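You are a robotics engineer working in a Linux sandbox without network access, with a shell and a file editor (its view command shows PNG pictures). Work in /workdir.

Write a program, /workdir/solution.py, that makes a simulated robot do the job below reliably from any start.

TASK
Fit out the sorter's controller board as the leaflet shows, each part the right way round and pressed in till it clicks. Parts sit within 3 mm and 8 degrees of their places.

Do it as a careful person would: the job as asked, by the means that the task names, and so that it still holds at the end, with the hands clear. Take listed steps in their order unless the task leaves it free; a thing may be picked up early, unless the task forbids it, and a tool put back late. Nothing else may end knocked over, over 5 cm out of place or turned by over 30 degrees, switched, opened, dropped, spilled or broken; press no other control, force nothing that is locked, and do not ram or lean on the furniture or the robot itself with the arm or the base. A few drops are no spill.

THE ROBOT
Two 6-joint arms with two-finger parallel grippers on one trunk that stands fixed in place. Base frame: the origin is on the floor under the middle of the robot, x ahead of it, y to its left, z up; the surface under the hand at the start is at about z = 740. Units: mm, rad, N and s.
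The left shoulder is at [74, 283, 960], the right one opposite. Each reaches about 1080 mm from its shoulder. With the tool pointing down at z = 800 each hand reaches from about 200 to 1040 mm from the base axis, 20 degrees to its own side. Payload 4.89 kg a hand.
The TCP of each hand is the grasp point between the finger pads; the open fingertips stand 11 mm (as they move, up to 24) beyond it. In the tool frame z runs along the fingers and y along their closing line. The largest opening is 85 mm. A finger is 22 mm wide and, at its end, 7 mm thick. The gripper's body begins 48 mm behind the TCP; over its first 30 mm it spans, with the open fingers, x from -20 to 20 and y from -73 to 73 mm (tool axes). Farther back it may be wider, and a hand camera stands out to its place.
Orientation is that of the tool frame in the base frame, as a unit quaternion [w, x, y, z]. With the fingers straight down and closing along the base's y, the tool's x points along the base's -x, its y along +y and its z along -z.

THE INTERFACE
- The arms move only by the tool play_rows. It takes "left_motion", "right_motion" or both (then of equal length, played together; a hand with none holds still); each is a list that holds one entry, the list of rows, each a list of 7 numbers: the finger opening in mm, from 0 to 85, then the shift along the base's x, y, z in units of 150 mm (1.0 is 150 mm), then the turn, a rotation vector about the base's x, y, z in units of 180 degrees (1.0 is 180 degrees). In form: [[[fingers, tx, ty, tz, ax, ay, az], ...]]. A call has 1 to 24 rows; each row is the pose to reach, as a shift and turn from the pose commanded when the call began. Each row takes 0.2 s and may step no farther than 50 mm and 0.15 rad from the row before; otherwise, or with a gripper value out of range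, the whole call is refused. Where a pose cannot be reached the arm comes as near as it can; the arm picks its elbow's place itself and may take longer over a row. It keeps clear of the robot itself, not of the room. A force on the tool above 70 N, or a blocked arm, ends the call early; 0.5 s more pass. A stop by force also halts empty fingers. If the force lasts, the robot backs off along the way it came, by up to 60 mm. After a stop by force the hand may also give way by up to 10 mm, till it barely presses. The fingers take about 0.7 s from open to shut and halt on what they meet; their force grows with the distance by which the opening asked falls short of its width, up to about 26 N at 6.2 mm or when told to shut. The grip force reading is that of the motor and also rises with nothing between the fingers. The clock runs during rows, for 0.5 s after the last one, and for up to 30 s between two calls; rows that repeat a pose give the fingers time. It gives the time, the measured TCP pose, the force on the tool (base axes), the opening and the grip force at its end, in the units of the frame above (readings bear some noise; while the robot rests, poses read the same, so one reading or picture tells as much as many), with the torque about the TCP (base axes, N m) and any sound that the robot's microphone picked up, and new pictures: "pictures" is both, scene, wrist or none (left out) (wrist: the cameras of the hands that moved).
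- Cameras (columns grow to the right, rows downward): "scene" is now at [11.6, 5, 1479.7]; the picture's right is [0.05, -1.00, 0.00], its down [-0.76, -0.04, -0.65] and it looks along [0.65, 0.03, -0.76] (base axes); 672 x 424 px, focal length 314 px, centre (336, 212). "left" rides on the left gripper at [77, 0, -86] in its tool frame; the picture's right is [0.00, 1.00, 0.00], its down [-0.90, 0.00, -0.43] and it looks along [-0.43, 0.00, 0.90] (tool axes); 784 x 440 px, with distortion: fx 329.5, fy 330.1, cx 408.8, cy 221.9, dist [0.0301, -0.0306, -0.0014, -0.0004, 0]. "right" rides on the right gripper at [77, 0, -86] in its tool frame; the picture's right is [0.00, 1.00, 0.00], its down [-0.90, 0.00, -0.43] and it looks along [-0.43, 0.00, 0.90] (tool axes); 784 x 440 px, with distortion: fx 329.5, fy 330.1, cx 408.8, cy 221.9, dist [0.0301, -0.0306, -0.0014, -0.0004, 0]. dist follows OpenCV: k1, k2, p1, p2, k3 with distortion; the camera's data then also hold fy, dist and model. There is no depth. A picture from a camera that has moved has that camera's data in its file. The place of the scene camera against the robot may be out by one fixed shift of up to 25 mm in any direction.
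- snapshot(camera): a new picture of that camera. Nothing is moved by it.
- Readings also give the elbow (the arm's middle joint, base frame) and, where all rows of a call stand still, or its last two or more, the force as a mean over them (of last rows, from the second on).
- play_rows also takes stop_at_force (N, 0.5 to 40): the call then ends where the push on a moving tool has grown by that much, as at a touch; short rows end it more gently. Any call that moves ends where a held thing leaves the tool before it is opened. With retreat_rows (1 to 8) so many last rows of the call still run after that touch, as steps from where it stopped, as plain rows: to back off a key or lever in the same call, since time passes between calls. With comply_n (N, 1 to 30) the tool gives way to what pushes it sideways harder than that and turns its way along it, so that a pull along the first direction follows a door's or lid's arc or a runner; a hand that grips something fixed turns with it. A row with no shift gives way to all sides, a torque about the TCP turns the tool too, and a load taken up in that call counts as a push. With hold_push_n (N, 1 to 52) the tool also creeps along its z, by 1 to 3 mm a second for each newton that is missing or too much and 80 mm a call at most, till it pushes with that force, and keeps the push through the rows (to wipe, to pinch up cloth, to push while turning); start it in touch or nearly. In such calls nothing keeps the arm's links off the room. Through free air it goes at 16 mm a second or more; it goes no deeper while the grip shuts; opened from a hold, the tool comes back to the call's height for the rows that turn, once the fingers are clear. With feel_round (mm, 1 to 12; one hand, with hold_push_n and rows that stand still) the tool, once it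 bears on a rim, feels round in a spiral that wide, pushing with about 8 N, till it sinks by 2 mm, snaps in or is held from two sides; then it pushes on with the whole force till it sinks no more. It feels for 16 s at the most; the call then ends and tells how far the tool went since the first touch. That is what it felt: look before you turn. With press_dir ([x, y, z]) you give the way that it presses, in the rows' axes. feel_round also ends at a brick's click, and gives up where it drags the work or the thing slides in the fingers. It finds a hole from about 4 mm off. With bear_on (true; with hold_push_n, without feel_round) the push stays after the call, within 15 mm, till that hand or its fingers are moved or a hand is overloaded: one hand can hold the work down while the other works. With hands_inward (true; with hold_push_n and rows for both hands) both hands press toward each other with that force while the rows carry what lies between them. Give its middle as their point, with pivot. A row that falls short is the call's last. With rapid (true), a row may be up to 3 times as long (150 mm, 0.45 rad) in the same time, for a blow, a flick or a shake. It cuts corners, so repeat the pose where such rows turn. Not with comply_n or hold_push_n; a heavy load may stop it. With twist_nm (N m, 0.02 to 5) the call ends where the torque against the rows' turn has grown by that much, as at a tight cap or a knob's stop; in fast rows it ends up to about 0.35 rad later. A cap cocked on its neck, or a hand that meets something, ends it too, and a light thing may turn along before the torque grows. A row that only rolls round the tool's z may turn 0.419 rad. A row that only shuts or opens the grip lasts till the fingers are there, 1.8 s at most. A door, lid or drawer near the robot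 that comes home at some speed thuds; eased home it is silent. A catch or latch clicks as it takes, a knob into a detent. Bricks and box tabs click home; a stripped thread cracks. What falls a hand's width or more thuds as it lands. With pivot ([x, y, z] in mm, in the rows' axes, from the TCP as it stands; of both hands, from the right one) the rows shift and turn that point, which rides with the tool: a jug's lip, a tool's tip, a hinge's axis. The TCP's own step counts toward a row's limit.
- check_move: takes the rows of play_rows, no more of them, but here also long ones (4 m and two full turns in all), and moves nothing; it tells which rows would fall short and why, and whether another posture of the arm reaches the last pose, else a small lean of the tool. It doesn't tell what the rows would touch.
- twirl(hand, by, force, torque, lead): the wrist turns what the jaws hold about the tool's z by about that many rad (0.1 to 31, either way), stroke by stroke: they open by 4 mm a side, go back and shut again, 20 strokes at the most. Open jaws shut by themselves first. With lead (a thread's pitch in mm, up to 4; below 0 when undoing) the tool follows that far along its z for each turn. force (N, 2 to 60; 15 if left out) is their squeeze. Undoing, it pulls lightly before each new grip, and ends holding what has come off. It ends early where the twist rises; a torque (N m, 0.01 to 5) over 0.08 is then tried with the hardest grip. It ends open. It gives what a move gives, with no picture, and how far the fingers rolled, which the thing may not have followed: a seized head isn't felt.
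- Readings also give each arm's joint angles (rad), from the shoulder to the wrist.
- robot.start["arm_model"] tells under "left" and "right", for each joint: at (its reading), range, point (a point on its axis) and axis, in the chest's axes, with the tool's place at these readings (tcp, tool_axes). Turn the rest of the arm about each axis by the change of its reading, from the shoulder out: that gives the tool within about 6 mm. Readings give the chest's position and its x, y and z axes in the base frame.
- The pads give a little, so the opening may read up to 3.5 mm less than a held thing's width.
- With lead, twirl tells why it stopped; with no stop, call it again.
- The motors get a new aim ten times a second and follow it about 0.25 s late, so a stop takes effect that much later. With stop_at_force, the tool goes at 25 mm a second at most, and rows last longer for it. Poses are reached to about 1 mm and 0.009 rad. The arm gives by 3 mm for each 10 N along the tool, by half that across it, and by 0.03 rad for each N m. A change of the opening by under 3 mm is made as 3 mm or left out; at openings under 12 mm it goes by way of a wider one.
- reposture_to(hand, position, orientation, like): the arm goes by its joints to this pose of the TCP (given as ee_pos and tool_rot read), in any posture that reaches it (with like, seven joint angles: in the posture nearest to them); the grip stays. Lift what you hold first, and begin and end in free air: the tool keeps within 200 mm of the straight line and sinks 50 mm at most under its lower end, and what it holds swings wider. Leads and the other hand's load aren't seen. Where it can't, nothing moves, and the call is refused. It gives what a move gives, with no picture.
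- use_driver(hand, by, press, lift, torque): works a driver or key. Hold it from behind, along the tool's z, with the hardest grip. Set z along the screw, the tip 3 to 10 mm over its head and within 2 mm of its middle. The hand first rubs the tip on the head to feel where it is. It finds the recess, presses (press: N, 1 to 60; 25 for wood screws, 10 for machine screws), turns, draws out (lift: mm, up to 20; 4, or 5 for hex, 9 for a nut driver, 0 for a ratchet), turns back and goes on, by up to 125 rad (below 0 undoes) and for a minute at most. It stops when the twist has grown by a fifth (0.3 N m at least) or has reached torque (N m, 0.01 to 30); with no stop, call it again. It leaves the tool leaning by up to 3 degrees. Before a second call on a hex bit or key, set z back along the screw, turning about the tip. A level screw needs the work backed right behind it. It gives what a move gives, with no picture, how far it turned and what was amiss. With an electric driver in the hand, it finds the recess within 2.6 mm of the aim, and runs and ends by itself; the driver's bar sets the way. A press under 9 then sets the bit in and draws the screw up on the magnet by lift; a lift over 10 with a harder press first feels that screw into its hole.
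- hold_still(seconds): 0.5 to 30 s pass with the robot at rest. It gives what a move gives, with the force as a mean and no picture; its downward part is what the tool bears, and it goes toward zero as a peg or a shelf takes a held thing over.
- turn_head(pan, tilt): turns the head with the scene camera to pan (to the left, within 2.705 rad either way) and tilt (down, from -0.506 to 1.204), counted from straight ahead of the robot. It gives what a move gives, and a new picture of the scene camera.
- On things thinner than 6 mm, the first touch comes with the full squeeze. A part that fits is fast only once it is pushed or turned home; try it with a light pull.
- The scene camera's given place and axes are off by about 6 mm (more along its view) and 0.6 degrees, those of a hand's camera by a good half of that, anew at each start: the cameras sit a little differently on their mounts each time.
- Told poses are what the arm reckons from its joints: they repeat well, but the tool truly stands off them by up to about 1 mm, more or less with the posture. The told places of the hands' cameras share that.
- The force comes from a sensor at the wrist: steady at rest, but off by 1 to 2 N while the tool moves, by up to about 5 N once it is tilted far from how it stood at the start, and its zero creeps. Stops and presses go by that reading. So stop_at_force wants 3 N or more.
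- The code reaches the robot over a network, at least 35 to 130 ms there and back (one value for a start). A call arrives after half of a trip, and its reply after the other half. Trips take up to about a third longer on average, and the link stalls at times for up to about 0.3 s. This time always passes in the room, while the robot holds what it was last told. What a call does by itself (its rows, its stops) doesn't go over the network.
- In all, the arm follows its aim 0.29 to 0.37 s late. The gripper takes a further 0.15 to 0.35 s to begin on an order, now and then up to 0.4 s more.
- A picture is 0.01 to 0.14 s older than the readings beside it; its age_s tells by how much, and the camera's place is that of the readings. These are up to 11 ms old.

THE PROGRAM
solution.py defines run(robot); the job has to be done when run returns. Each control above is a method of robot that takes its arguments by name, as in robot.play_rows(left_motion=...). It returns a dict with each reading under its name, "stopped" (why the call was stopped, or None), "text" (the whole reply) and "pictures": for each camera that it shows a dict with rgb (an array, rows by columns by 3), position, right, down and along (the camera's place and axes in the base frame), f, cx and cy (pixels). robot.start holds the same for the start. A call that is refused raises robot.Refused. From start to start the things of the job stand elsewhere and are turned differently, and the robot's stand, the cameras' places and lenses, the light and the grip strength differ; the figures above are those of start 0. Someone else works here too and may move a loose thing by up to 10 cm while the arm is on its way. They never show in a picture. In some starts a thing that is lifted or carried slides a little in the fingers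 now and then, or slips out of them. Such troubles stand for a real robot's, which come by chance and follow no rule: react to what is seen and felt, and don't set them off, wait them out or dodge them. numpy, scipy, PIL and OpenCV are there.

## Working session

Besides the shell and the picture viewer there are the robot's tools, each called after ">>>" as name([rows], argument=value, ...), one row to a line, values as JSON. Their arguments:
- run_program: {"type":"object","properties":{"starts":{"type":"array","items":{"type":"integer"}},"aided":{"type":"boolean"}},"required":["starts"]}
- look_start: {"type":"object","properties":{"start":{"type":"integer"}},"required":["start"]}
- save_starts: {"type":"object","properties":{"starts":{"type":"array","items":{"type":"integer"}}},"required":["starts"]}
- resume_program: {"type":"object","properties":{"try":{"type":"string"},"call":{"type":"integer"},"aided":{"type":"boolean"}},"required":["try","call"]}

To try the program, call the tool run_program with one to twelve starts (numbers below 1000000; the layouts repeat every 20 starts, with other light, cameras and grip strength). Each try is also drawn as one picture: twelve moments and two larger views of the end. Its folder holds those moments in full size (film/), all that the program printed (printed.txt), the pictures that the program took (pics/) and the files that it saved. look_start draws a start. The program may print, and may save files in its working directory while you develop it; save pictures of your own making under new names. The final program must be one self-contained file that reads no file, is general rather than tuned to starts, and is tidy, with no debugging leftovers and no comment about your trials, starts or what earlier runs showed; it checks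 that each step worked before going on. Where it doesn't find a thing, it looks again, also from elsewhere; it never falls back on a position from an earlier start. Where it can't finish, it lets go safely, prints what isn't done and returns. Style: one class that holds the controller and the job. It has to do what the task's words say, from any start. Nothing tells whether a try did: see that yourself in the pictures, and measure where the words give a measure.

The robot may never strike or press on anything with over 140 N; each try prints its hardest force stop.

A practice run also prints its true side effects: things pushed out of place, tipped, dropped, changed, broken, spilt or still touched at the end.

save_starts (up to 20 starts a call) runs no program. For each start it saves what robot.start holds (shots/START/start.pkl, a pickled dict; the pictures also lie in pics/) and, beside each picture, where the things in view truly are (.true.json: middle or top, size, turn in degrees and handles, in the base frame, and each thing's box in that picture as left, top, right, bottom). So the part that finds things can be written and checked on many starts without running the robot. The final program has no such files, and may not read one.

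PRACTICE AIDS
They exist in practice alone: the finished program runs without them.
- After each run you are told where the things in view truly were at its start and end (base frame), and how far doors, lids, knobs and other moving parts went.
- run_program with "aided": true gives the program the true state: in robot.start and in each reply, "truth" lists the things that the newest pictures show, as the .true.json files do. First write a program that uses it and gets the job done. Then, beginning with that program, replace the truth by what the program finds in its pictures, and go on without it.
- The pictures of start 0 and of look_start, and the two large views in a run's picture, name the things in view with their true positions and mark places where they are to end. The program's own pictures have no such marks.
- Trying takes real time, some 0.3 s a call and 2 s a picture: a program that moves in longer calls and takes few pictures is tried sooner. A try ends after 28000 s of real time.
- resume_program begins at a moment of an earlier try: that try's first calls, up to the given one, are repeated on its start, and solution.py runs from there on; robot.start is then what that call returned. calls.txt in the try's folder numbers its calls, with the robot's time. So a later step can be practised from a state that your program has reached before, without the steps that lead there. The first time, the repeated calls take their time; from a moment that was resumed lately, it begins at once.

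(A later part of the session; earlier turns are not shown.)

```bash
cd /workdir && cat src/e_plan.py
```

```text
# ---------------------------------------------------------------- planning the grips

TOP = turn('y', 180)
LEAST_CONTACT = 10.0
PLAYS = ((5.0, 0.0), (2.6, 0.5))
FINGERS = make_shape(finger_solids(0), 2.0).points - (0, 0, tip_depth(0))
FINGERS = FINGERS[FINGERS[:, 2] > -47]
FINGER_BLOCKS = np.float32([corners_of(solid)[[0, 6]] - (0, 0, tip_depth(0)) for solid in finger_solids(0)[4:]])


def twins(name):
    """The turns about its upright axis that leave a part the same."""
    return [turn('z', degrees) for degrees in range(0, 360, 15 if is_round(name) else 360)]


@functools.lru_cache(maxsize=None)
def fine_skin(name):
    return skin(SHAPES[name], 1.0)[:3]


def grips_along(name, closing, approach, offsets):
    """Grips on a part that close and come in along these of its directions, at every depth and at these offsets aside.

    A grip's tips is the fingertips' pose in the part's frame; its hold grows with what the pads get to touch."""
    points, normals, areas = fine_skin(name)
    rot, middle = np.array([np.cross(closing, approach), closing, approach]).T, SHAPES[name].middle
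    x, y, z = ((points - middle) @ rot).T
    depths, grips = np.arange(z.min() + 3, z.max() + 2, 0.6 if np.ptp(z) < 12 else 1.0), []
    for offset in offsets:
        cover = np.clip(PAD_WIDTH / 2 - 0.3 - abs(x - offset), 0, 1) * np.clip(depths[:, None] - 0.3 - z, 0, 1)
        ends, touched, centres = [], [], []
        for side in (-1, 1):
            ends.append(np.where(cover > 0, side * y, -99).max(1))
            touch = cover * areas * np.maximum(side * normals @ closing, 0) ** 4 \
                * np.exp(np.minimum(side * y - ends[-1][:, None], 0) / 1.2)
            touched.append(touch.sum(1) + 1e-6)
            centres.append(touch @ np.c_[x, z] / touched[-1][:, None])
        contact = np.minimum(*touched) * np.exp(-(np.subtract(*centres) ** 2).sum(1) / 25)
        centre, width = (ends[1] - ends[0]) / 2, ends[0] + ends[1]
        swept = (abs(x - offset) < PAD_WIDTH / 2 + 1.5) & (z < depths[:, None] + 1.5)
        span = 2 * np.where(swept, abs(y - centre[:, None]), 0).max(1)
        grips += [SimpleNamespace(tips=frame(rot, middle + rot @ (offset, centre[i], depths[i])), width=width[i], span=span[i],
                                  hold=math.log(min(contact[i], 150)) + 0.001 * contact[i] - 0.01 * abs(offset))
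                  for i in np.flatnonzero((contact > LEAST_CONTACT) & (span < width + 2.5) & (span < 65))]
    return grips


def tool_of(grip):
    """The tool's pose in the part's frame."""
    return grip.tips @ shift(0, 0, -tip_depth(grip.width))


def both_ways(grip):
    """The grip with the hand's camera on the one side and on the other."""
    return [grip, changed(grip, tips=grip.tips @ turn('z', 180))]


def finger_points(poses, gaps):
    """Points on the lower fingers, for fingertips at these poses and openings."""
    points = FINGERS + np.sign(FINGERS) * (0, 0.5, 0) * np.reshape(gaps, (-1, 1, 1))
    return (points @ poses[:, :3, :3].transpose(0, 2, 1) + poses[:, None, :3, 3]).astype(np.float32)


def make_terrain(things, centre, leads=()):
    """How high these things, each solids at a pose, stand around centre: with a narrow berth and with a wide one.

    The wide one also allows for what else may lie beside the mat."""
    origin, heights = np.round(centre[:2]) - 130, np.full((261, 261), TABLE, np.float32)
    blocks = [apply(pose, corners_of(solid)) for solids, pose in things for solid in solids]
    for corners in sorted(blocks, key=lambda corners: corners[:, 2].max()):
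        hull = cv2.convexHull(np.round((corners[:, :2] - origin) * 16).astype(np.int32))
        cv2.fillConvexPoly(heights, hull, float(corners[:, 2].max()), cv2.LINE_8, 4)
    narrow = cv2.dilate(heights, np.ones((3, 3), np.uint8))
    for x, y in (np.int32(point[:2] - origin) for point in leads):
        if 0 <= min(x, y) and max(x, y) < len(narrow):
            narrow[y, x] = max(narrow[y, x], TABLE + LEAD)
    clutter = np.float32(TABLE + LEAD * (abs(origin[0] + np.arange(len(narrow))) > 360))
    return SimpleNamespace(origin=origin.astype(np.float32), narrow=narrow,
                           wide=np.maximum(cv2.dilate(narrow, np.ones((5, 5), np.uint8)), clutter))


def wrist_clear(tool, terrain):
    points = apply(tool, [WRIST.points])
    return (points[..., 2] - height_at(terrain.wide, points, terrain.origin)).min() > 4


def finger_room(poses, gaps, heights, origin):
    points = finger_points(poses, gaps)
    return (points[..., 2] - height_at(heights, points, origin)).min(1)


def with_room(grips, pose, terrain, least):
    """Those grips on a part at pose that stay that far above the terrain, each with the opening that has room."""
    if not grips:
        return []
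    poses, spans = pose @ np.array([grip.tips for grip in grips]), np.array([grip.span for grip in grips])
    shut, kept = finger_room(poses, spans, terrain.narrow, terrain.origin), {}
    for play, cost in PLAYS[::-1]:
        gaps = np.maximum(spans + 2 * play, 12.5)
        narrow = np.minimum(shut, finger_room(poses, gaps, terrain.narrow, terrain.origin))
        wide = finger_room(poses, gaps, terrain.wide, terrain.origin)
        for i in np.flatnonzero(narrow >= least):
            hold = grips[i].hold - cost - 0.4 * (wide[i] < least) - 0.15 * (narrow[i] < 1.5)
            if i not in kept or hold > kept[i].hold:
                kept[i] = changed(grips[i], gap=gaps[i], room=narrow[i], hold=hold)
    return sorted(kept.values(), key=lambda grip: -grip.hold)


def picking_grips(name, pose, terrain):
    """The grips by which a part at pose can be lifted, coming from about straight above; the best first."""
    down, grips = -pose[2, :3], []
    axes = [twin[:3, 0] for twin in twins(name)[:12]] if is_round(name) else list(np.eye(3)[:2])
    for closing in axes + [np.eye(3)[2]]:
        if abs(closing @ down) > (0.14 if is_round(name) and abs(down[2]) < 0.7 else 0.75):
            continue
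        straight = unit(down - closing * (closing @ down))
        for degrees in (0, -15, 15, -30, 30):
            approach = Rotation.from_rotvec(closing * math.radians(degrees)).apply(straight)
            lean = math.degrees(math.acos(min(1, approach @ down)))
            grips += [changed(grip, hold=grip.hold - 0.015 * lean)
                      for grip in grips_along(name, closing, approach, np.arange(-16.5, 17, 3 if is_round(name) else 1.5))]
    return with_room(grips, pose, terrain, 0.4)


def ways_out(name, pose, terrain):
    """The slides that are open to a part: each one's heading, length and how well it then lies for a grip.

    A part that is pushed turns till one of its sides lies flat on the finger, and gives way to walls."""
    def buried(moved):
        there = apply(moved, points)
        return (there[:, 2] + 2 < height_at(terrain.narrow, there[None], terrain.origin)).mean()

    def under(heights, moved):
        return height_at(heights, apply(moved, [[centre]]), terrain.origin)[0, 0]

    points, side = apply(pose, fine_skin(name)[0]), pose[:3, np.abs(pose[2, :3]).argmin()]
    centre, level = points.mean(0), np.full_like(terrain.narrow, points[:, 2].min() + 0.6)
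    grips = first_of(picking_grips(name, pose, changed(terrain, narrow=level, wide=level)), by_offset=False)[:8]
    steps = cv2.morphologyEx(terrain.narrow, cv2.MORPH_GRADIENT, np.ones((3, 3), np.uint8)) > 2
    free = cv2.distanceTransform(np.uint8(~steps), cv2.DIST_L2, 3)
    for degrees in range(0, 360, 15):
        heading, twist = degrees + math.degrees(math.atan2(side[1], side[0])), (degrees + 45) % 90 - 45
        way, aside = shift(*centre) @ turn('z', heading), 0
        for length in range(5, 61, 5):
            turned = turn('z', twist * min(1, length / 20) - heading) @ shift(*-centre)
            aside = next((y for y in aside + np.array([0, -1.3, 1.3, -2.6, 2.6])
                          if buried(way @ shift(length, y, 0) @ turned) < buried(np.eye(4)) + 0.02), math.inf)
            if abs(aside) > 6:
                break
            moved = way @ shift(length, aside, 0) @ turned
            hold = max((grip.hold for grip in with_room(grips, moved @ pose, terrain, 0.4)), default=0)
            falls = under(terrain.narrow, moved) < points[:, 2].min() - 3
            yield heading, length, (min(hold, 2.5) * (not falls) + 0.05 * min(under(free, moved), 28)
                                    - 0.012 * length - 0.006 * abs(twist) - 0.05 * abs(aside))


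def shoves(name, pose, terrain):
    """Pushes with the shut fingers that bring a part where there is more room to grip it."""
    points = apply(pose, fine_skin(name)[0])
    centre, low = points.mean(0), points[:, 2].min()
    own, places = make_terrain([(SOLIDS[name], pose)], centre), np.arange(-56, 60, 2)
    for heading, slides in itertools.groupby(ways_out(name, pose, terrain), key=lambda slide: slide[0]):
        slides, way = list(slides), shift(*centre[:2], 0) @ turn('z', heading)
        for across, aside in [(90, aside) for aside in (0, -3, 3, -6, 6)] + [(0, aside) for aside in (0, -3, 3)]:
            track = np.array([way @ shift(x, aside, 0) @ turn('z', across) @ TOP for x in places])
            first = max(0, np.argmax(finger_room(track, 0, own.narrow, own.origin) + max(low, TABLE) + 1.5 < 0) - 2)
            needs = 1.2 - finger_room(track[first:], 0, terrain.narrow, terrain.origin)
            for _, length, worth in slides:
                height = max(low + 1.2, needs[:length // 2 + 4].max())
                if height < centre[2] + 0.25 * (centre[2] - low):
                    grip = SimpleNamespace(tips=inverse(pose) @ shift(0, 0, height) @ track[first], width=0.0, gap=0.0)
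                    yield SimpleNamespace(way='shove', pose=pose, grip=grip, slide=(length + 4) * way[:3, 0],
                                          worth=worth - 0.03 * abs(aside) - 0.15 * (not across))


@functools.lru_cache(maxsize=None)
def top_grips(name):
    """The grips from a part's top, by which it can be pressed in; a fuse would turn if held by its narrow ends."""
    grips = []
    for across, degrees in itertools.product((0,) if 'fuse' in name else (0, 90), (0, -15, 15, -28, 28)):
        rot = (turn('z', across) @ TOP @ turn('y', degrees))[:3, :3]
        grips += [changed(grip, hold=grip.hold - 0.025 * abs(degrees) - across / 100)
                  for grip in grips_along(name, rot[:, 1], rot[:, 2], (0,))]
    return grips


@functools.lru_cache(maxsize=None)
def side_grips(name):
    """The grips from a part's sides, by which it can be taken from a hand that holds it from below."""
    rots = [(turn('z', degrees) @ turn('y', 90))[:3, :3] for degrees in range(0, 360, 90)]
    grips = [changed(way, gap=grip.span + 10)
             for rot in rots for grip in grips_along(name, rot[:, 1], rot[:, 2], np.arange(-16.5, 17, 1.5))
             for way in both_ways(grip) if grip.tips[:3, 3] @ rot[:, 2] < 5]
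    return first_of(sorted(grips, key=lambda grip: -grip.hold), by_offset=True)


def from_below(grip):
    return grip.tips[2, 2] > 0.6


def from_above(grip):
    return grip.tips[2, 2] < -0.35


@functools.lru_cache(maxsize=None)
def hand_shape(gap):
    return make_shape(finger_solids(gap) + WRIST.solids, 6.0)


def fingers_clear(first, grips, room):
    """For each of these grips, whether its fingers keep that far off those of a first one, shut or open."""
    poses, clear = inverse(first.tips) @ np.array([grip.tips for grip in grips]), True
    for own, theirs in ((first.width, 'gap'), (first.width, 'width'), (first.width + 8, 'width')):
        x, y, z = np.moveaxis(finger_points(poses, [getattr(grip, theirs) for grip in grips]), -1, 0)
        x, y = abs(x), abs(y) - np.float32(own / 2)
        for low, high in FINGER_BLOCKS:
            outside = np.max([x - high[0], low[1] - y, y - high[1], low[2] - z, z - high[2]], axis=0)
            clear &= outside.min(1) > room
    return clear


def hands_clear(first, second):
    """Whether two hands with these grips on one part keep well off each other."""
    rooms = []
    for a, b in ((first, second), (second, first)):
        points = hand_shape(round(b.width + 8)).points
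        points = apply(inverse(tool_of(a)) @ tool_of(b), points[points[:, 2] < -25])
        rooms.append(distance(hand_shape(round(a.width + 8)), points).min())
    return min(rooms) > 8 and -0.7 < first.tips[:3, 2] @ second.tips[:3, 2] < 0.35


def meeting_turn(giver, give, take):
    """How a part is turned for a handover, so that the hands come at it from their own sides and from above."""
    a, b = give.tips[:3, 2], take.tips[:3, 2]
    across, down = unit(a - b), unit(a + b + 0.02 * give.tips[:3, 1])
    down = unit(down - across * (down @ across))
    x, z = SIDE[giver] * across, -down
    return frame(np.array([x, np.cross(z, x), z]))


def alike(a, b):
    """Whether two grips come in the same way."""
    return np.allclose(a.tips[:3, :3], b.tips[:3, :3], atol=0.01)


def first_of(grips, by_offset):
    """Of the grips that come in the same way, and at the same offset if that is to count, the first."""
    first = {}
    for grip in grips:
        offset = round(grip.tips[:3, 0] @ grip.tips[:3, 3], 1)
        first.setdefault((*np.round(grip.tips[:3, :3], 2).ravel(), by_offset and offset), grip)
    return list(first.values())


def few(grips):
    """The grips that come in as the first one does that closes the same way."""
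    first = {}
    return [grip for grip in grips if alike(grip, first.setdefault(tuple(np.round(grip.tips[:3, 1])), grip))]
```

```bash
cd /workdir && sed -n 1,400p src/f_job.py
```

```text
# ---------------------------------------------------------------- the controller and the job

CRUISE = 105.0
DOWN = turn('z', 90) @ TOP
BOARD_LOOKS = [(260, 0, 25), (190, -65, 45), (190, 0, -5), (190, 65, 45), (175, 0, 55)]
SIDE_LOOKS = [(280, -90, 0), (300, 30, -65), (280, 130, 0), (300, 30, 65), (300, 20, 0)]
WIDE_LOOKS = [(330, -200, 0), (330, 20, 50), (330, 150, 0), (250, 20, -50), (70, 130, 0), (60, -30, 0), (90, -260, 0)]
CLOSE_LOOKS = [(-80, 60), (0, 0), (80, 60)]
MEETING, FRONT, SEATED = (0, -190), -145, 0.3
ATTEMPTS = (20, 28)


class GiveUp(Exception):
    """The step at hand can't be done as it was planned."""


class BoardFitter:
    """Poses are in the kit's frame, as each arm reckons it; only aim, kit and tool are in the base frame."""

    def __init__(self, robot):
        self.robot, self.reply = robot, robot.start
        self.aim = {hand: self.tool(hand) for hand in HANDS}
        self.gap = {hand: min(85.0, self.width(hand)) for hand in HANDS}
        self.told_mount = {hand: inverse(self.tool(hand)) @ make_view(robot.start['pictures'][hand]).pose
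                           for hand in HANDS}
        self.mount = dict(self.told_mount)
        self.kit = {hand: shift(650, 0, 748) @ turn('z', -90) for hand in HANDS}
        self.tint = {hand: np.zeros(2) for hand in HANDS}
        self.board = np.eye(4)
        self.readings = dict.fromkeys(HANDS, 1)
        self.held, self.loose, self.done, self.attempts = {}, [], set(), [0] * len(PLACES)
        self.felt, self.leads, self.tried, self.misses = [], [], [], []
        self.step, self.surveys, self.clicked, self.in_doubt = None, 0, False, False

    # ------------------------------------------------------------ moving

    def tool(self, hand):
        w, x, y, z = self.reply[hand + '_tool_rot']
        return frame(Rotation.from_quat([x, y, z, w]).as_matrix(), self.reply[hand + '_ee_pos'])

    def width(self, hand):
        return self.reply[hand + '_width']

    def reached(self, hand):
        return inverse(self.kit[hand]) @ self.tool(hand)

    def aimed(self, hand):
        return inverse(self.kit[hand]) @ self.aim[hand]

    def play(self, tracks, rest=0, pictures=None, **options):
        """Play each hand's rows of poses in the base frame; gives whether they ran to their end."""
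        count = max(map(len, tracks.values())) + rest
        tracks = {hand: track + track[-1:] * (count - len(track)) for hand, track in tracks.items()}
        for first in range(0, count, 24):
            parts = {hand: [self.aim[hand]] + track[first:first + 24] for hand, track in tracks.items()}
            motions = {hand + '_motion': [[[float(self.gap[hand]), *((pose - part[0])[:3, 3] / 150).tolist(),
                                            *(step_of(pose @ inverse(part[0]))[3:] / math.pi).tolist()]
                                           for pose in part[1:]]] for hand, part in parts.items()}
            if pictures and first + 24 >= count:
                motions['pictures'] = pictures
            try:
                self.reply = self.robot.play_rows(**motions, **options)
            except self.robot.Refused as refusal:
                raise GiveUp(f'a move was refused: {refusal}') from refusal
            heard = self.reply.get('heard') or ''
            self.clicked |= 'snap' in heard or 'click' in heard
            self.in_doubt |= 'pop' in heard
            if self.reply['stopped'] or self.reply.get('heard'): dbg('   stop', self.reply['stopped'], 'heard', self.reply.get('heard'))  # DBG
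            for hand, part in parts.items():
                self.follow(hand, part[-1], self.reply['stopped'] or 'hold_push_n' in options)
            self.check_held()
            if self.reply['stopped']:
                return False
        return True

    def follow(self, hand, aim, cut_short):
        """Keep track of the commanded pose, from which rows are counted and about which the readings scatter."""
        tool, load = self.tool(hand), np.linalg.norm(self.reply[hand + '_ft_force'])
        length, degrees = apart(aim, tool)
        if cut_short or length > 2.5 + 0.4 * load or degrees > 1.5 + 0.1 * load:
            self.aim[hand], self.readings[hand] = tool, 1
        elif load > 7:
            self.aim[hand] = aim
        else:
            self.readings[hand] = min(self.readings[hand] + 1, 10)
            self.aim[hand] = aim @ nudge(step_of(inverse(aim) @ tool) / self.readings[hand])

    def check_held(self):
        for hand, held in list(self.held.items()):
            if self.width(hand) < max(1.5, held.width - 6):
                self.let_go(hand, frame(None, self.reached(hand)[:3, 3] * (1, 1, 0)))
                dbg('  SLIP at', np.round(self.reached(hand)[:3, 3]), 't', self.reply['clock'])  # DBG
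                raise GiveUp(f'the {held.name} slipped out of the fingers')

    def let_go(self, hand, pose):
        """Count a part that was held among the loose ones again."""
        self.loose.append(SimpleNamespace(name=self.held.pop(hand).name, pose=pose, quality=1.0, score=100.0))
        self.surveys, self.misses = 0, []

    def in_hand(self, hand):
        """The pose of the part that a hand holds."""
        return self.reached(hand) @ inverse(tool_of(self.held[hand]))

    def line(self, hand, *legs):
        """Rows along straight legs, each a pose and the longest step towards it."""
        track = [self.aim[hand]]
        for pose, step in legs:
            track += glide(hand, track[-1], self.kit[hand] @ pose, step)
        return track[1:]

    def move(self, hand, *legs, **options):
        return self.play({hand: self.line(hand, *legs)}, **options)

    def set_fingers(self, hand, gap, **options):
        self.gap[hand] = gap
        self.play({hand: [self.aim[hand]]}, rest=1, **options)

    def clears_leaflet(self, pose, gap, margin):
        points = np.vstack([finger_shape(round(gap)).points[::5], WRIST.points])
        return distance(LEAFLET, apply(inverse(LEAFLET_POSE) @ pose, points)).min() > margin

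    def can_reach(self, hand, pose, gap, margin=4.0):
        return reaches(hand, self.kit[hand] @ pose, self.kit[hand][2, 3]) and self.clears_leaflet(pose, gap, margin)

    def route(self, hand, goal):
        """Rows that go up, across over everything on the table, and down to the goal."""
        start, kit = self.aimed(hand), self.kit[hand]
        gap = self.width(hand) if hand in self.held else max(self.width(hand), self.gap[hand])
        for height, back in itertools.product((CRUISE, 170, 240, 330), (0, 60)):
            over = [shift(0, -back, max(0, height - pose[2, 3])) @ pose for pose in (start, goal)]
            across = glide(hand, kit @ over[0], kit @ over[1], 45.0)
            if all(self.clears_leaflet(inverse(kit) @ pose, gap, 8.0) for pose in across[:-1]):
                up, down = (glide(hand, kit @ a, kit @ b, 45.0) if apart(a, b)[0] > 0.01 else []
                            for a, b in ((start, over[0]), (over[1], goal)))
                return up + across + down
        raise GiveUp('there is no way past the leaflet')

    def travel(self, goals, **options):
        """Bring each hand to its goal through free air."""
        for _ in range(3):
            arrived = self.play({hand: self.route(hand, goal) for hand, goal in goals.items()}, **options)
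            if arrived and all(np.less(apart(self.reached(hand), goal), 3).all() for hand, goal in goals.items()):
                return
            dbg('   short', {h: np.round(apart(self.reached(h), g), 1) for h, g in goals.items()}, self.reply['text'][:200])  # DBG
        raise GiveUp('a hand did not get where it was sent')

    def home(self, hand):
        return inverse(self.kit[hand]) @ shift(420, SIDE[hand] * 400, self.kit[hand][2, 3] + 200) @ TOP

    def send(self, hand, goal, **options):
        """Bring one hand to its goal and the other out of its way."""
        other = OTHER[hand]
        if apart(self.aimed(other), self.home(other))[0] > 20:
            if math.dist(self.aimed(other)[:2, 3], goal[:2, 3]) < 330 or SIDE[hand] * (self.aimed(other) - goal)[0, 3] < 100:
                self.travel({other: self.home(other)})
            else:
                return self.travel({other: self.home(other), hand: goal}, **options)
        return self.travel({hand: goal}, **options)

    # ------------------------------------------------------------ looking

    def view(self, hand, fingers=True):
        """The picture that this hand's camera took with the last move, less the leaflet and the hand's own fingers."""
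        if hand not in (self.reply.get('pictures') or {}):
            raise GiveUp('a picture is missing')
        view = make_view(self.reply['pictures'][hand])
        view.hand, view.tint = hand, self.tint[hand]
        view.tool = frame(view.pose[:3, :3] @ self.told_mount[hand][:3, :3].T, self.reply[hand + '_ee_pos'])
        view.pose = inverse(self.kit[hand]) @ view.tool @ self.mount[hand]
        if fingers:
            blank(view, finger_solids(self.width(hand)), view.pose @ inverse(self.mount[hand]))
        return view

    def held_views(self, holder):
        """Both hands' last pictures, for a look at what one holds: only what lies behind the fingers is left out."""
        fingers = {hand: (finger_shape(round(self.width(hand))), self.reached(hand)) for hand in HANDS}
        return [changed(self.view(hand, False), shaded=True, doubt=0.3 if hand == holder else 1.0,
                        blockers=[fingers[h] for h in {hand, holder}]) for hand in (holder, OTHER[holder])]

    def vantage(self, hand, target, far, yaw=0, pitch=25.0, aside=(0, 0)):
        """A tool pose whose camera looks at target from that far, pitched from the vertical towards yaw
        and then shifted aside, or as near to that as the arm and the leaflet allow."""
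        lean = math.degrees(math.acos(self.mount[hand][2, 2]))
        for share, more in sorted(itertools.product((1, 0.8, 0.6, 0.3, 0), range(0, 41, 8)),
                                  key=lambda choice: choice[1] - 40 * choice[0]):
            pose = turn('z', share * yaw) @ turn('x', min(pitch + more, 60) - lean) @ DOWN
            camera = pose @ self.mount[hand]
            pose = shift(*(target - far * camera[:3, 2] - camera[:3, 3] + (aside[0], share * aside[1], 0))) @ pose
            pose[2, 3] = max(pose[2, 3], 90)
            if self.can_reach(hand, pose, self.gap[hand], 10.0):
                return pose
        raise GiveUp('a place to look at is out of reach')

    def find_kit(self):
        """Find the kit roughly with the head's camera, turning the head if need be."""
        picture = self.reply['pictures']['scene']
        for pan, tilt in ((0, 0.9), (0.45, 0.9), (-0.45, 0.9), (0, 0.6), (0, 0.9)):
            view = make_view(picture)
            kit, _ = match_kit(view, self.kit['left'], (360, 200), 320, 4, range(-40, 41, 4), [0])
            kit, score = match_kit(view, kit, (360, 200), 24, 4, range(-3, 4), [0])
            if score > 0.4:
                self.kit = {hand: kit for hand in HANDS}
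                return
            self.travel({hand: self.home(hand) for hand in HANDS})
            self.reply = self.robot.turn_head(pan=pan, tilt=tilt)
            picture = self.reply['pictures']['scene']
        raise GiveUp('the board was not found')

    def calibrate(self):
        """Each hand in turn looks at the board from all sides, while the other looks over its half of the table."""
        views = []
        for hand in HANDS:
            other, sightings = OTHER[hand], []
            for (far, yaw, pitch), (x, y, side_yaw) in zip(BOARD_LOOKS, SIDE_LOOKS):
                self.travel({hand: self.vantage(hand, (0, 0, BOARD_TOP), far, yaw, pitch),
                             other: self.vantage(other, (SIDE[hand] * x, y, 0), 280, side_yaw)}, rest=1, pictures='wrist')
                view = self.view(hand)
                views += [view, self.view(other)]
                seen, share = sight_board(view, np.eye(4), 20 if sightings else 60)
                if share > 0.45:
                    sightings.append((view.tool, inverse(view.pose) @ seen))
                    self.kit[hand] = self.kit[hand] @ seen
            if len(sightings) < 4:
                raise GiveUp('the board could not be measured')
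            self.mount[hand], self.kit[hand] = solve_mount(sightings, self.mount[hand])
            if hand == HANDS[0]:
                self.kit[other] = self.kit[hand]
        for view in views:
            view.pose = inverse(self.kit[view.hand]) @ view.tool @ self.mount[view.hand]
            blank(view, LEAFLET.solids, LEAFLET_POSE)
        for hand in HANDS:
            self.tint[hand][:] = measure_tint([view for view in views if view.hand == hand])
        return views

    def wanted(self):
        return [name for index, (name, _, _) in enumerate(PLACES) if index not in self.done]

    def ground(self):
        return make_ground([PLACES[index] for index in self.done])

    def look_at(self, hand, spot, far, **options):
        self.send(hand, self.vantage(hand, spot, far, **options), rest=1, pictures='wrist')
        view = self.view(hand)
        blank(view, LEAFLET.solids, LEAFLET_POSE)
        return view

    def survey(self, name):
        """Look over the whole table anew, and over the board for this part in particular."""
        views, self.misses = [], []
        self.surveys += 1
        for hand in HANDS:
            self.gap[hand] = 85.0
            views += [self.look_at(hand, (-SIDE[hand] * x, y, 0), 290, yaw=SIDE[hand] * yaw) for x, y, yaw in WIDE_LOOKS]
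        self.loose = find_parts(self.wanted(), views, np.array([0, -40]), (500, 350), 30, self.ground())
        if not any(part.name == name and part.quality > SURE for part in self.loose):
            self.loose = distinct(self.loose + comb(name, views, (0, 0), (135, 81), self.ground()))
        dbg('  survey', [(p.name, round(p.quality, 2), np.round(middle_of(p)).tolist()) for p in self.loose if p.name == name])  # DBG

    def trust(self, part):
        """How well a part was seen, less something for each time that it was reached for there in vain."""
        return part.quality - 0.1 * sum(math.dist(spot, middle_of(part)) < 10 for spot in self.misses)

    def look_closely(self, guess, least):
        """Look from three sides where a part is thought to be; gives it if it is there, and notes what else shows."""
        name, spot, ground, wanted = guess.name, middle_of(guess), self.ground(), self.wanted()
        hand = 'left' if spot[0] < 0 else 'right'
        self.loose = [part for part in self.loose if part is not guess]
        self.gap[hand] = 40.0
        views = [self.look_at(hand, spot, 195, aside=aside)
                 for aside in CLOSE_LOOKS[::1 if self.aimed(hand)[0, 3] < spot[0] else -1]]
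        near = distinct(find_parts(wanted, views, spot, 60, 2, ground)
                        + identify([kind for kind in wanted if sign_of(kind) == sign_of(name)], spot, views, ground))
        for part in self.loose:
            part.quality *= 0.5 if np.abs(middle_of(part) - spot).max() < 52 else 1
        self.loose = distinct(self.loose + near)
        found = [part for part in near
                 if part.name == name and self.trust(part) > least and math.dist(middle_of(part), spot) < 40]
        dbg('  near', np.round(spot), [(p.name, round(p.quality, 2), np.round(middle_of(p)).tolist()) for p in near]); show('loc', views, found[:1] or near[:1], spot)  # DBG
        if found:
            self.leads = find_leads(found[0], views)
            return found[0]
        self.loose = [part for part in self.loose if part.name != name or math.dist(middle_of(part), spot) > 10]
        if self.trust(guess) > SURE:
            wider = find_parts([name], views, spot, 140, 6, ground)
            if not any(part.quality > SURE for part in wider):
                wider += comb(name, views, spot, (72, 72), ground)
            dbg('  wider', [(p.name, round(p.quality, 2), np.round(middle_of(p)).tolist()) for p in wider])  # DBG
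            self.loose = distinct(self.loose + wider)
        return None

    def locate(self, name):
        """Look closely where such a part was seen last, then around there, then all over the table."""
        while True:
            least = 0.44 if self.surveys < 2 else 0.3
            for _ in range(4):
                known = [part for part in self.loose if part.name == name and self.trust(part) > least - 0.1]
                likeliest = max(known, key=lambda part: self.trust(part) + 0.1 * on_board(part), default=None)
                part = likeliest and self.look_closely(likeliest, least)
                if part:
                    return part
            if self.surveys == 2:
                raise GiveUp(f'no {name} was found')
            self.survey(name)

    def seat_quality(self, index, views, hidden):
        """How well the pictures bear out that a part sits in its socket."""
        name, seat = PLACES[index][0], self.seat(index)
        others = make_ground([PLACES[i] for i in self.done if i != index])
        patches = patches_at(apply(seat, SHAPES[name].middle), views, others)
        return judged(name, seat, patches, np.repeat([0.4, 0.01], 3), hidden).quality if patches else 0.0

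    def review(self):
        """Look the board over, and strike off the parts that don't sit in their sockets."""
        views, self.in_doubt = [], False
        for hand in HANDS:
            self.gap[hand] = 85.0
            views += [self.look_at(hand, (-SIDE[hand] * 65, 10, SOCKET_TOP), 195, aside=aside) for aside in CLOSE_LOOKS]
        dbg('  review', [(i, round(self.seat_quality(i, views, 0.3), 2)) for i in sorted(self.done)]); show('rev', views, [], np.array([0, 0, 20.]))  # DBG
        for index in [index for index in self.done if self.seat_quality(index, views, 0.3) < SEATED]:
            print(f'Setback: the {PLACES[index][0]} does not sit in its socket.')
            self.done.remove(index)
            self.loose.append(SimpleNamespace(name=PLACES[index][0], pose=self.seat(index), quality=1.0, score=100.0))

    # ------------------------------------------------------------ planning

    def seat(self, index):
        name, x, y = PLACES[index]
        return self.board @ shift(x, y, SOCKET_TOP + (KNOB_RISE if name == 'knob' else 0))

    def terrain(self, centre, but=None):
        """All that stands around centre, but for one loose part."""
        things = [([MAT] + HOLDER_SOLIDS + self.felt, np.eye(4)), ([PLATE] + BOARD_SOLIDS + CAPACITORS, self.board)]
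        things += [(SOLIDS[PLACES[index][0]], self.seat(index)) for index in self.done]
        wanted = self.wanted()
        for name in [held.name for held in self.held.values()] + ([but.name] if but else []):
            if name in wanted:
                wanted.remove(name)
        for part in sorted(self.loose, key=lambda part: -part.quality):
            if part.name in wanted and part.quality > 0.35 and not (but and overlap(part, but)):
                wanted.remove(part.name)
                things.append((SOLIDS[part.name], part.pose))
        return make_terrain(things, centre, self.leads)

    def can_press(self, hand, index, grip):
        return all(self.can_reach(hand, self.seat(index) @ shift(0, 0, z) @ tool_of(grip), grip.gap) for z in (-8, 60))

    def pressing_grips(self, hand, index, but=None):
        """The grips by which this hand can press a part into that place; the best first."""
        seat, reach = self.seat(index), {}
        for grip in with_room(top_grips(PLACES[index][0]), seat, self.terrain(seat[:3, 3], but), 1.5):
            for way in both_ways(grip):
                key = tuple(np.round(way.tips[:3, :3], 2).ravel())
                if key not in reach:
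                    reach[key] = self.can_press(hand, index, way)
                if reach[key]:
                    yield way

    def takes(self, hand, index, give, but=None):
        """The grips by which this hand could take a part that the other one holds like that."""
        return side_grips(PLACES[index][0]) if from_below(give) else few(self.pressing_grips(hand, index, but))

    def can_pick(self, hand, pose, grip, terrain):
        tool = pose @ tool_of(grip)
        return wrist_clear(tool, terrain) and all(self.can_reach(hand, tool @ shift(0, 0, -back), grip.gap, 3.0)
                                                  for back in (0, 45))

    def meeting(self, giver, give, take):
        """Where a part is held for both hands to get at it with these grips, if there is such a pose."""
        for lift, yaw in itertools.product((75, 110, 150), (0, 20, -20, 40, -40)):
            pose = shift(*MEETING, lift) @ turn('z', yaw) @ meeting_turn(giver, give, take)
            tools = {giver: pose @ tool_of(give), OTHER[giver]: pose @ tool_of(take)}
            if all(apply(tool, WRIST.corners)[:, 2].min() > 45 and self.can_reach(hand, tool @ shift(0, 0, -back), 40)
                   for hand, tool in tools.items() for back in (0, 60, 150)):
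                return pose
        return None

    def best_take(self, giver, give, takes, room):
        """The best of these grips that the other hand can get while giver holds the part, and where they meet."""
        barred = []
        for take in itertools.compress(takes, fingers_clear(give, takes, room) if takes else []):
            if not any(alike(take, other) for other in barred):
                meeting = self.meeting(giver, give, take) if hands_clear(give, take) else None
                if meeting is not None:
                    return take, meeting
                barred.append(take)
        return None, None

    def fresh(self, grips):
        """These grips, with those like the ones that were tried in vain put further down."""
        def tries(grip):
            return sum(alike(way, plan.grip) and math.dist(way.tips[:3, 3], plan.grip.tips[:3, 3]) < 4
                       for plan in self.tried for way in both_ways(grip))

        return sorted((changed(grip, hold=grip.hold - 0.4 * tries(grip)) for grip in grips), key=lambda grip: -grip.hold)

    def plan_press(self, part, index, terrain):
        """Plans that pick an upright part by its top, to press it in at once."""
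        pressing = {hand: list(self.pressing_grips(hand, index, part)) for hand in HANDS}
```

```bash
cd /workdir && sed -n 400,780p src/f_job.py
```

```text
        pressing = {hand: list(self.pressing_grips(hand, index, part)) for hand in HANDS}
        for hand, twin in itertools.product(HANDS, twins(part.name) if part.pose[2, 2] > 0.6 else []):
            pose = part.pose @ twin
            for grip in self.fresh(with_room(pressing[hand], pose, terrain, 0.8)):
                if self.can_pick(hand, pose, grip, terrain):
                    facing = (pose @ grip.tips)[:3, 0] @ DOWN[:3, 0]
                    yield SimpleNamespace(way='press', hand=hand, pose=pose, grip=grip, worth=grip.hold + 0.05 * facing)
                    break

    def plan_handover(self, part, index, picking, terrain):
        """Plans that pick a part so that the other hand can take it by its top.

        One that lies on its top, and that laying down does not tip over, is first taken from the side."""
        stays = part.name in ('display', 'processor') or any(plan.way == 'lay down' for plan in self.tried[-1:])
        for hand, below in itertools.product(HANDS, {False, stays}):
            grips = [grip for grip in picking if from_below(grip) == below and not from_above(grip)]
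            takes, best = grips and self.takes(OTHER[hand], index, grips[0], part), -math.inf
            for grip in first_of(grips, by_offset=True) if takes else []:
                firm = grip.hold + min(grip.hold, 2.9) - 3 * below
                if firm + 1.5 * takes[0].hold + 0.2 < best:
                    break
                gives = [give for give in both_ways(grip) if self.can_pick(hand, part.pose, give, terrain)]
                clear = list(itertools.compress(takes, fingers_clear(grip, takes, 2.5))) if gives else []
                for give in gives if clear else []:
                    worth = firm + 0.3 * (give.tips[2, 0] < 0)
                    take = worth + 1.5 * clear[0].hold > best and self.best_take(hand, give, clear, 2.5)[0]
                    if take:
                        best = max(best, worth + 1.5 * take.hold)
                        yield SimpleNamespace(way='hand over', hand=hand, pose=part.pose, grip=give, take=take,
                                              worth=worth + 1.5 * take.hold)

    def clearing(self, hand, but=None):
        """A bare spot on the table in front of the mat, and the terrain around it."""
        others = [middle_of(part)[:2] for part in self.loose if part is not but] + [np.array([1e4, 0])]
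        spot = max(((-SIDE[hand] * x, y) for x in (70, 140, 0, 210) for y in (-215, -170)),
                   key=lambda spot: min(90, *(math.dist(spot, other) for other in others)))
        return spot, self.terrain(spot, but)

    def laying(self, hand, name, grip, spot, terrain):
        """Where the tool lets go of a part at a spot, leaning so that the part lies low and not on its top;
        with how badly it does that."""
        bulk = np.vstack([apply(inverse(tool_of(grip)), SHAPES[name].corners), finger_shape(round(grip.width)).corners])
        choices = []
        for lean in range(-30, 51, 5):
            tool = DOWN @ turn('y', lean)
            tool[2, 3] = TABLE - apply(tool, bulk)[:, 2].min()
            pose = tool @ inverse(tool_of(grip))
            cost = apply(pose, SHAPES[name].middle)[2] + 60 * max(0, -pose[2, 2]) + 0.05 * abs(lean)
            if apply(tool, WRIST.corners)[:, 2].min() > 5:
                choices += [(cost + 0.001 * abs(yaw), shift(*spot, 0) @ turn('z', yaw) @ tool)
                            for yaw in range(-135, 136, 45)]
        return next(((tool, cost) for cost, tool in sorted(choices, key=lambda choice: choice[0])
                     if wrist_clear(tool, terrain) and self.can_reach(hand, tool, grip.width)), (None, math.inf))

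    def plan_lay_down(self, part, picking, terrain):
        """Plans that pick a part in any way, to lay it down in the clear."""
        for hand in HANDS:
            clearing = self.clearing(hand, part)
            for way in itertools.chain(*map(both_ways, first_of(picking, by_offset=False))):
                if self.can_pick(hand, part.pose, way, terrain):
                    worth = way.hold - 0.1 * self.laying(hand, part.name, way, *clearing)[1]
                    yield SimpleNamespace(way='lay down', hand=hand, pose=part.pose, grip=way, worth=worth)

    def plan_shove(self, part, terrain):
        """A plan that pushes a part away from what crowds it, if possible in a way not tried yet."""
        def worth(plan):
            return plan.worth - sum(unit(old.slide) @ unit(plan.slide) > 0.95 for old in self.tried if old.way == 'shove')

        for plan in sorted(shoves(part.name, part.pose, terrain), key=worth, reverse=True)[:100]:
            for hand, grip in itertools.product(HANDS[::1 if part.pose[0, 3] < 0 else -1], both_ways(plan.grip)):
                if all(self.can_pick(hand, shift(*share * plan.slide) @ part.pose, grip, terrain) for share in (0, 1)):
                    return changed(plan, hand=hand, grip=grip)
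        return None

    def plan(self, part, index):
        """What to do with a part: press it in at once, hand it over, or first get it into the clear."""
        def best(plans):
            return max(plans, key=lambda plan: plan.worth - 0.001 * SIDE[plan.hand] * part.pose[0, 3], default=None)

        terrain, before = self.terrain(middle_of(part), part), [plan.way for plan in self.tried[-2:]]
        plan = before != ['press', 'press'] and best(self.plan_press(part, index, terrain))
        if plan:
            return plan
        picking = self.fresh(picking_grips(part.name, part.pose, terrain))
        plan, aside = best(self.plan_handover(part, index, picking, terrain)), best(self.plan_lay_down(part, picking, terrain))
        if not plan or part.pose[1, 3] > FRONT and plan.grip.hold < min(1.9, aside.grip.hold - 0.5):
            plan = aside
        if not plan or plan.grip.hold < 1.9 and before != ['shove', 'shove']:
            plan = self.plan_shove(part, terrain) or plan
        if not plan:
            self.felt = []
            self.misses.append(middle_of(part))
            raise GiveUp(f'the fingers have no room at the {part.name}')
        return plan

    # ------------------------------------------------------------ handling

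    def grasp(self, hand, name, pose, grip):
        """Shut the fingers on a part at pose and check that they got it as planned."""
        self.set_fingers(hand, 0.0)
        dbg(f'  grasp {hand} width {self.width(hand):.1f} / {grip.width:.1f} F', self.reply[hand + '_ft_force'])  # DBG
        if not -2.8 < self.width(hand) - grip.width < 2.4:
            self.misses.append(apply(pose, SHAPES[name].middle))
            self.set_fingers(hand, grip.gap)
            self.move(hand, (self.aimed(hand) @ shift(0, 0, -45), 15))
            raise GiveUp(f'the fingers did not get the {name} as planned')
        off = (inverse(pose @ tool_of(grip)) @ self.reached(hand))[:3, 3]
        tips = grip.tips @ shift(off[0], 0, off[2])
        if is_round(name) and abs(tips[2, 1]) < 0.5:
            tips = turn('z', math.degrees(math.atan2(tips[0, 1], tips[1, 1]))) @ tips
        self.held[hand] = changed(grip, name=name, tips=tips)

    def approach(self, part, plan):
        """Stop short of a part and see that it still lies there; gives its pose."""
        self.gap[plan.hand] = plan.grip.gap
        self.send(plan.hand, plan.pose @ tool_of(plan.grip) @ shift(0, 0, -45), rest=1, pictures='wrist')
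        patch = make_patch(changed(self.view(plan.hand), shaded=True), middle_of(part))
        seen = judged(part.name, plan.pose, [patch], np.repeat([0.7, 0.015], 3), 0.8)
        dbg(f'  pre {seen.quality:.2f}', np.round(middle_of(seen) - middle_of(part), 1)); show('pre', [patch.view], [seen])  # DBG
        if seen.quality < 0.3:
            self.misses.append(middle_of(part))
            raise GiveUp(f'the {part.name} has moved')
        return shift(*(middle_of(seen) - middle_of(part)) * (1, 1, 0)) @ plan.pose

    def shove(self, part, plan):
        """Feel for the ground beside a part with the shut fingers, and push the part along just above it."""
        hand, tool = plan.hand, self.approach(part, plan) @ tool_of(plan.grip)
        if not self.move(hand, (shift(0, 0, 6) @ tool, 5), (shift(0, 0, -2.5) @ tool, 1.2), rest=1, stop_at_force=3):
            tool[2, 3] = self.reached(hand)[2, 3] + 1.3
        dbg('  shove touch', np.round((self.reached(hand) - plan.pose @ tool_of(plan.grip))[:3, 3], 1), self.reply[hand + '_ft_force'])  # DBG
        self.move(hand, (tool, 5))
        self.move(hand, (shift(*plan.slide) @ tool, 4), rest=1, stop_at_force=8)
        slide = (self.reached(hand) - tool)[:3, 3]
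        dbg('  shoved', np.round(slide, 1), np.round(plan.slide, 1), self.reply[hand + '_ft_force'])  # DBG
        back = shift(*-3 * unit(plan.slide)) @ self.aimed(hand)
        self.move(hand, (back, 5), (shift(0, 0, 45) @ back, 15))
        part.pose = shift(*slide - 4 * unit(plan.slide)) @ part.pose

    def pick(self, part, plan):
        hand, grip, name = plan.hand, plan.grip, part.name
        pose = self.approach(part, plan)
        tool, flat = pose @ tool_of(grip), grip.room < 1.2 and 'fuse' in name
        arrived = self.move(hand, (tool @ shift(0, 0, -7), 5), (tool @ shift(0, 0, 3 * flat), 1.5), rest=1, stop_at_force=5)
        short = -(inverse(tool) @ self.reached(hand))[2, 3]
        dbg(f'  down arrived {arrived} short {short:.1f} room {grip.room:.1f} F', self.reply[hand + '_ft_force'])  # DBG
        if not arrived and short > (1.8 if flat else 3.5):
            tips = [(0, side * (grip.gap + PAD_THICKNESS) / 2, tip_depth(grip.gap)) for side in (-1, 1)]
            self.felt += [rod(x, y, 5, TABLE, z) for x, y, z in apply(self.reached(hand), tips)]
            self.move(hand, (tool @ shift(0, 0, -45), 15))
            raise GiveUp(f'something is in the way at the {name}')
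        if not arrived or flat:
            self.move(hand, (tool @ shift(0, 0, -short - 0.7), 5))
        self.grasp(hand, name, pose, grip)
        self.loose = [other for other in self.loose if not overlap(other, part)]
        self.move(hand, (shift(0, 0, 12) @ self.aimed(hand), 6), (shift(0, 0, 40) @ self.aimed(hand), 28))

    def note_held(self, hand, name, pose):
        held = self.held[hand]
        self.held[hand] = changed(held, name=name, tips=inverse(pose) @ self.reached(hand) @ shift(0, 0, tip_depth(held.width)))

    def measure_held(self, hand, names=(), turned_round=False):
        """Bring the grip on a held part up to date from both hands' pictures, if they show it well.

        Gives the part's pose as the other hand reckons it."""
        guess, tool, views = self.in_hand(hand), self.reached(hand), self.held_views(hand)
        seen = max((find_held(name, ways_held(name, guess, tool)[-1 if turned_round else 0:], tool, views)
                    for name in names or [self.held[hand].name]), key=lambda part: part.worth)
        dbg(f'  held {hand} {seen.name} q {seen.quality:.2f} moved', np.round(step_of(inverse(guess) @ seen.pose) * (1, 1, 1, 57.3, 57.3, 57.3), 1)); show('held', views, [seen])  # DBG
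        if seen.quality < 0.2:
            return guess
        self.note_held(hand, seen.name, seen.pose)
        return shift(*seen.drifts[1]) @ seen.pose

    def hand_over(self, giver, take, index):
        """Pass a part to the other hand."""
        taker, name = OTHER[giver], PLACES[index][0]
        self.part_company()
        meeting, self.gap[taker] = self.meeting(giver, self.held[giver], take), take.gap
        for _ in range(3):
            if meeting is None:
                raise GiveUp(f'the {name} lies badly in the fingers')
            self.travel({giver: meeting @ tool_of(self.held[giver]), taker: meeting @ tool_of(take) @ shift(0, 0, -150)})
            self.play({giver: [self.aim[giver]], taker: self.line(taker, (meeting @ tool_of(take) @ shift(0, 0, -45), 45))},
                      rest=1, pictures='wrist')
            pose = self.measure_held(giver)
            takes = sorted(self.takes(taker, index, self.held[giver]),
                           key=lambda grip: apart(pose @ grip.tips, self.aimed(taker))[1] > 60)
            take, meeting = self.best_take(giver, self.held[giver], takes, 2.0)
            if take and apart(pose @ tool_of(take), self.aimed(taker))[1] < 25:
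                break
            self.move(taker, (self.aimed(taker) @ shift(0, 0, -105), 45))
        else:
            raise GiveUp(f'the {name} keeps turning in the fingers')
        tool, self.gap[taker] = pose @ tool_of(take), take.gap
        self.move(taker, (tool @ shift(0, 0, -26), 15))
        self.move(taker, (tool @ shift(0, 0, -6), 5), (tool, 2), rest=1, stop_at_force=5)
        dbg('  take', np.round(take.tips[:3, 3], 1), np.round(step_of(inverse(tool) @ self.reached(taker))[:3], 1))  # DBG
        if apart(tool, self.reached(taker))[0] > 3.5:
            self.move(taker, (tool @ shift(0, 0, -45), 15))
            raise GiveUp(f'the other hand did not get round the {name}')
        self.grasp(taker, name, pose, take)
        self.set_fingers(giver, self.held.pop(giver).width + 8)
        back = [(self.aimed(giver) @ shift(0, 0, -length), step) for length, step in ((24, 12), (42, 18))]
        self.play({giver: self.line(giver, *back), taker: [self.aim[taker]]}, rest=1, pictures='wrist')
        self.measure_held(taker)

    def inspect(self, hand, turned_round=False):
        """Show a part that is held by its top to the other hand's camera, which sees its pins from the side."""
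        held, other = self.held[hand], OTHER[hand]
        for side in (-90, 90):
            looking = changed(held, tips=frame(held.tips[:3, :3]) @ turn('z', side) @ turn('y', -90) @ shift(0, 0, -40))
            meeting = self.meeting(other, looking, held)
            if meeting is not None:
                break
        else:
            raise GiveUp(f'the {held.name} cannot be shown to the other camera')
        self.gap[other] = 50.0
        self.travel({hand: meeting @ tool_of(held), other: meeting @ tool_of(looking) @ shift(0, 0, -110)})
        self.play({hand: [self.aim[hand]], other: self.line(other, (meeting @ tool_of(looking), 45))}, rest=1, pictures='wrist')
        self.measure_held(hand, {name for name in self.wanted() if sign_of(name) == sign_of(held.name)}, turned_round)

    def part_company(self):
        """Draw an empty hand back from the other one."""
        for hand in HANDS:
            if hand not in self.held and math.dist(*(self.aimed(h)[:3, 3] for h in HANDS)) < 150:
                self.move(hand, (self.aimed(hand) @ shift(0, 0, -110), 45))

    def lay_down(self, hand):
        held = self.held[hand]
        tool, _ = self.laying(hand, held.name, held, *self.clearing(hand))
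        if tool is None:
            raise GiveUp(f'there is no place to lay the {held.name}')
        self.send(hand, shift(0, 0, 25) @ tool)
        self.move(hand, (shift(0, 0, 6) @ tool, 5), (shift(0, 0, -3) @ tool, 1.5), stop_at_force=4)
        self.let_go(hand, self.in_hand(hand))
        self.set_fingers(hand, held.width + 16)
        self.move(hand, (self.aimed(hand) @ shift(0, 0, -55), 15))

    def take_aim(self, hand, index):
        """Hold the part over its socket, and measure both in one picture."""
        held, seat = self.held[hand], self.seat(index)
        if held.name != PLACES[index][0]:
            raise GiveUp(f'this is the {held.name}')
        if not (self.can_press(hand, index, held) and with_room([held], seat, self.terrain(seat[:3, 3]), 0)):
            raise GiveUp(f'the {held.name} cannot be pressed in as it is held')
        self.part_company()
        self.send(hand, seat @ shift(0, 0, 30) @ tool_of(held), rest=1, pictures='wrist')
        guess = self.in_hand(hand)
        parts = [(SHAPES[PLACES[i][0]], self.seat(i)) for i in self.done] + [(SHAPES[held.name], guess)]
        board, share, _ = fit_edges(BOARD, self.board, [past(self.view(hand), parts)], (4, 3, 2, 1.5),
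                                    (1.5, 1.5, 0.3, 0.001, 0.001, 0.01))
        dbg(f'  aim board {share:.2f}', np.round(step_of(board)[[0, 1, 2, 5]] * (1, 1, 1, 57.3), 2)); show('aim', [self.view(hand)], [SimpleNamespace(name=held.name, pose=guess)])  # DBG
        if share > 0.35:
            self.board = board

    def press_in(self, hand, index):
        """Press the held part into its socket, feeling for it if it bears on the rim; gives whether it clicked."""
        def at(height):
            return self.seat(index) @ shift(0, 0, height) @ tool_of(self.held[hand])

        def note(tag): dbg(f'  {tag}', np.round((inverse(self.seat(index)) @ self.in_hand(hand))[:3, 3], 1), 'F', self.reply[hand + '_ft_force'], self.clicked)  # DBG
        self.clicked = False
        self.move(hand, (at(PIN + 8), 10), rest=1)
        if self.move(hand, (at(PIN + 3), 2.5), (at(-1), 1.2), stop_at_force=14):
            note('first')  # DBG
            self.move(hand, (at(-8), 1.4), rest=1, stop_at_force=12)
        note('push')  # DBG
        if not self.clicked:
            self.move(hand, (shift(0, 0, 1.5) @ self.reached(hand), 5))
            self.play({hand: [self.aim[hand]]}, rest=3, hold_push_n=30, feel_round=3,
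                      press_dir=(-self.kit[hand][:3, 2]).tolist())
            note('felt')  # DBG
        return self.clicked

    def insert(self, hand, index):
        name = PLACES[index][0]
        for attempt in range(3):
            if attempt:
                self.inspect(hand, turned_round=attempt == 2)
            self.take_aim(hand, index)
            if self.press_in(hand, index):
                break
            self.move(hand, (shift(0, 0, 12) @ self.aimed(hand), 4), (shift(0, 0, 40) @ self.aimed(hand), 28))
        else:
            raise GiveUp(f'the {name} would not click in')
        self.done.add(index)
        gap, pull = max(self.held.pop(hand).width + 6, 12.5), 4 - self.reply[hand + '_ft_force'][2]
        if pull > 0:
            self.move(hand, (shift(0, 0, -0.3 * pull) @ self.aimed(hand), 2), rest=1)
        self.set_fingers(hand, gap)
        self.move(hand, (self.aimed(hand) @ shift(0, 0, -16), 8), (self.aimed(hand) @ shift(0, 0, -45), 30),
                  rest=1, pictures='wrist')
        dbg(f'  seated {self.seat_quality(index, [changed(self.view(hand), shaded=True)], 0.8):.2f}'); show('sat', [self.view(hand)], [SimpleNamespace(name=name, pose=self.seat(index))])  # DBG
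        self.in_doubt |= self.seat_quality(index, [changed(self.view(hand), shaded=True)], 0.8) < SEATED

    # ------------------------------------------------------------ the job

    def recover(self):
        """Part the hands and lay down whatever is held."""
        for _ in range(3):
            try:
                self.part_company()
                for hand in list(self.held):
                    self.lay_down(hand)
                return
            except GiveUp as trouble:
                print(f'While laying down: {trouble}.')

    def advance(self, index):
        """Find the part for a place and fit it, or bring it where the fingers can get at it better."""
        part = self.locate(PLACES[index][0])
        plan = self.plan(part, index)
        dbg(f'  plan {plan.way} {plan.hand} hold {getattr(plan.grip, "hold", 0):.1f} gap {plan.grip.gap:.0f} tips', np.round(plan.grip.tips[:3, 3], 1), np.round(plan.grip.tips[:3, 2], 2), hasattr(plan, 'take') and (round(plan.take.hold, 1), np.round(plan.take.tips[:3, 3], 1)))  # DBG
        self.tried.append(plan)
        if plan.way == 'shove':
            return self.shove(part, plan)
        self.pick(part, plan)
        if plan.way == 'lay down':
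            return self.lay_down(plan.hand)
        if plan.way == 'press':
            self.inspect(plan.hand)
            return self.insert(plan.hand, index)
        giver, taker = plan.hand, OTHER[plan.hand]
        self.hand_over(giver, plan.take, index)
        if from_above(self.held[taker]):
            return self.insert(taker, index)
        take, _ = self.best_take(taker, self.held[taker], self.takes(giver, index, self.held[taker]), 2.5)
        if not take or take.hold < 3:
            self.part_company()
            return self.lay_down(taker)
        self.hand_over(taker, take, index)
        return self.insert(giver, index)

    def next_step(self, most):
        """The first of the leaflet's steps that is still to do and has had fewer attempts than that."""
        steps = [index for index in range(len(PLACES)) if index not in self.done and self.attempts[index] < most]
        steps = [i for i in steps if not ONLY or PLACES[i][0] in ONLY]  # DBG
        return steps[0] if steps else None

    def attempt(self, index):
        if index != self.step:
            self.step, self.surveys, self.felt, self.tried, self.misses = index, 0, [], [], []
        self.attempts[index] += 1
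        dbg(f'== {index} {PLACES[index][0]} t={self.reply["clock"]:.0f}')  # DBG
        self.advance(index)

    def work(self, most):
        """Go through the steps in their order, and look the board over when in doubt and after the last one."""
        while not self.held and (self.in_doubt or self.next_step(most) is not None):
            try:
                if self.in_doubt:
                    self.review()
                else:
                    self.attempt(self.next_step(most))
                    self.in_doubt |= self.next_step(most) is None
            except GiveUp as trouble:
                dbg('  !!', trouble)  # DBG
                print(f'Setback: {trouble}.')
                self.recover()

    def run(self):
        try:
            self.find_kit()
            self.loose = find_parts(self.wanted(), self.calibrate(), np.array([0, 40]), (470, 280), 24, self.ground())
            for most in ATTEMPTS:
                self.work(most)
        except GiveUp as trouble:
            print(f'Stopped: {trouble}.')
        self.recover()
        with contextlib.suppress(GiveUp):
            self.travel({hand: self.home(hand) for hand in HANDS})
        print('Not fitted: ' + ', '.join(self.wanted()) if self.wanted() else 'All parts are fitted.')


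ONLY = ['display', 'red fuse', 'knob', 'long plug']  # DBG
def run(robot):
    BoardFitter(robot).run()
```

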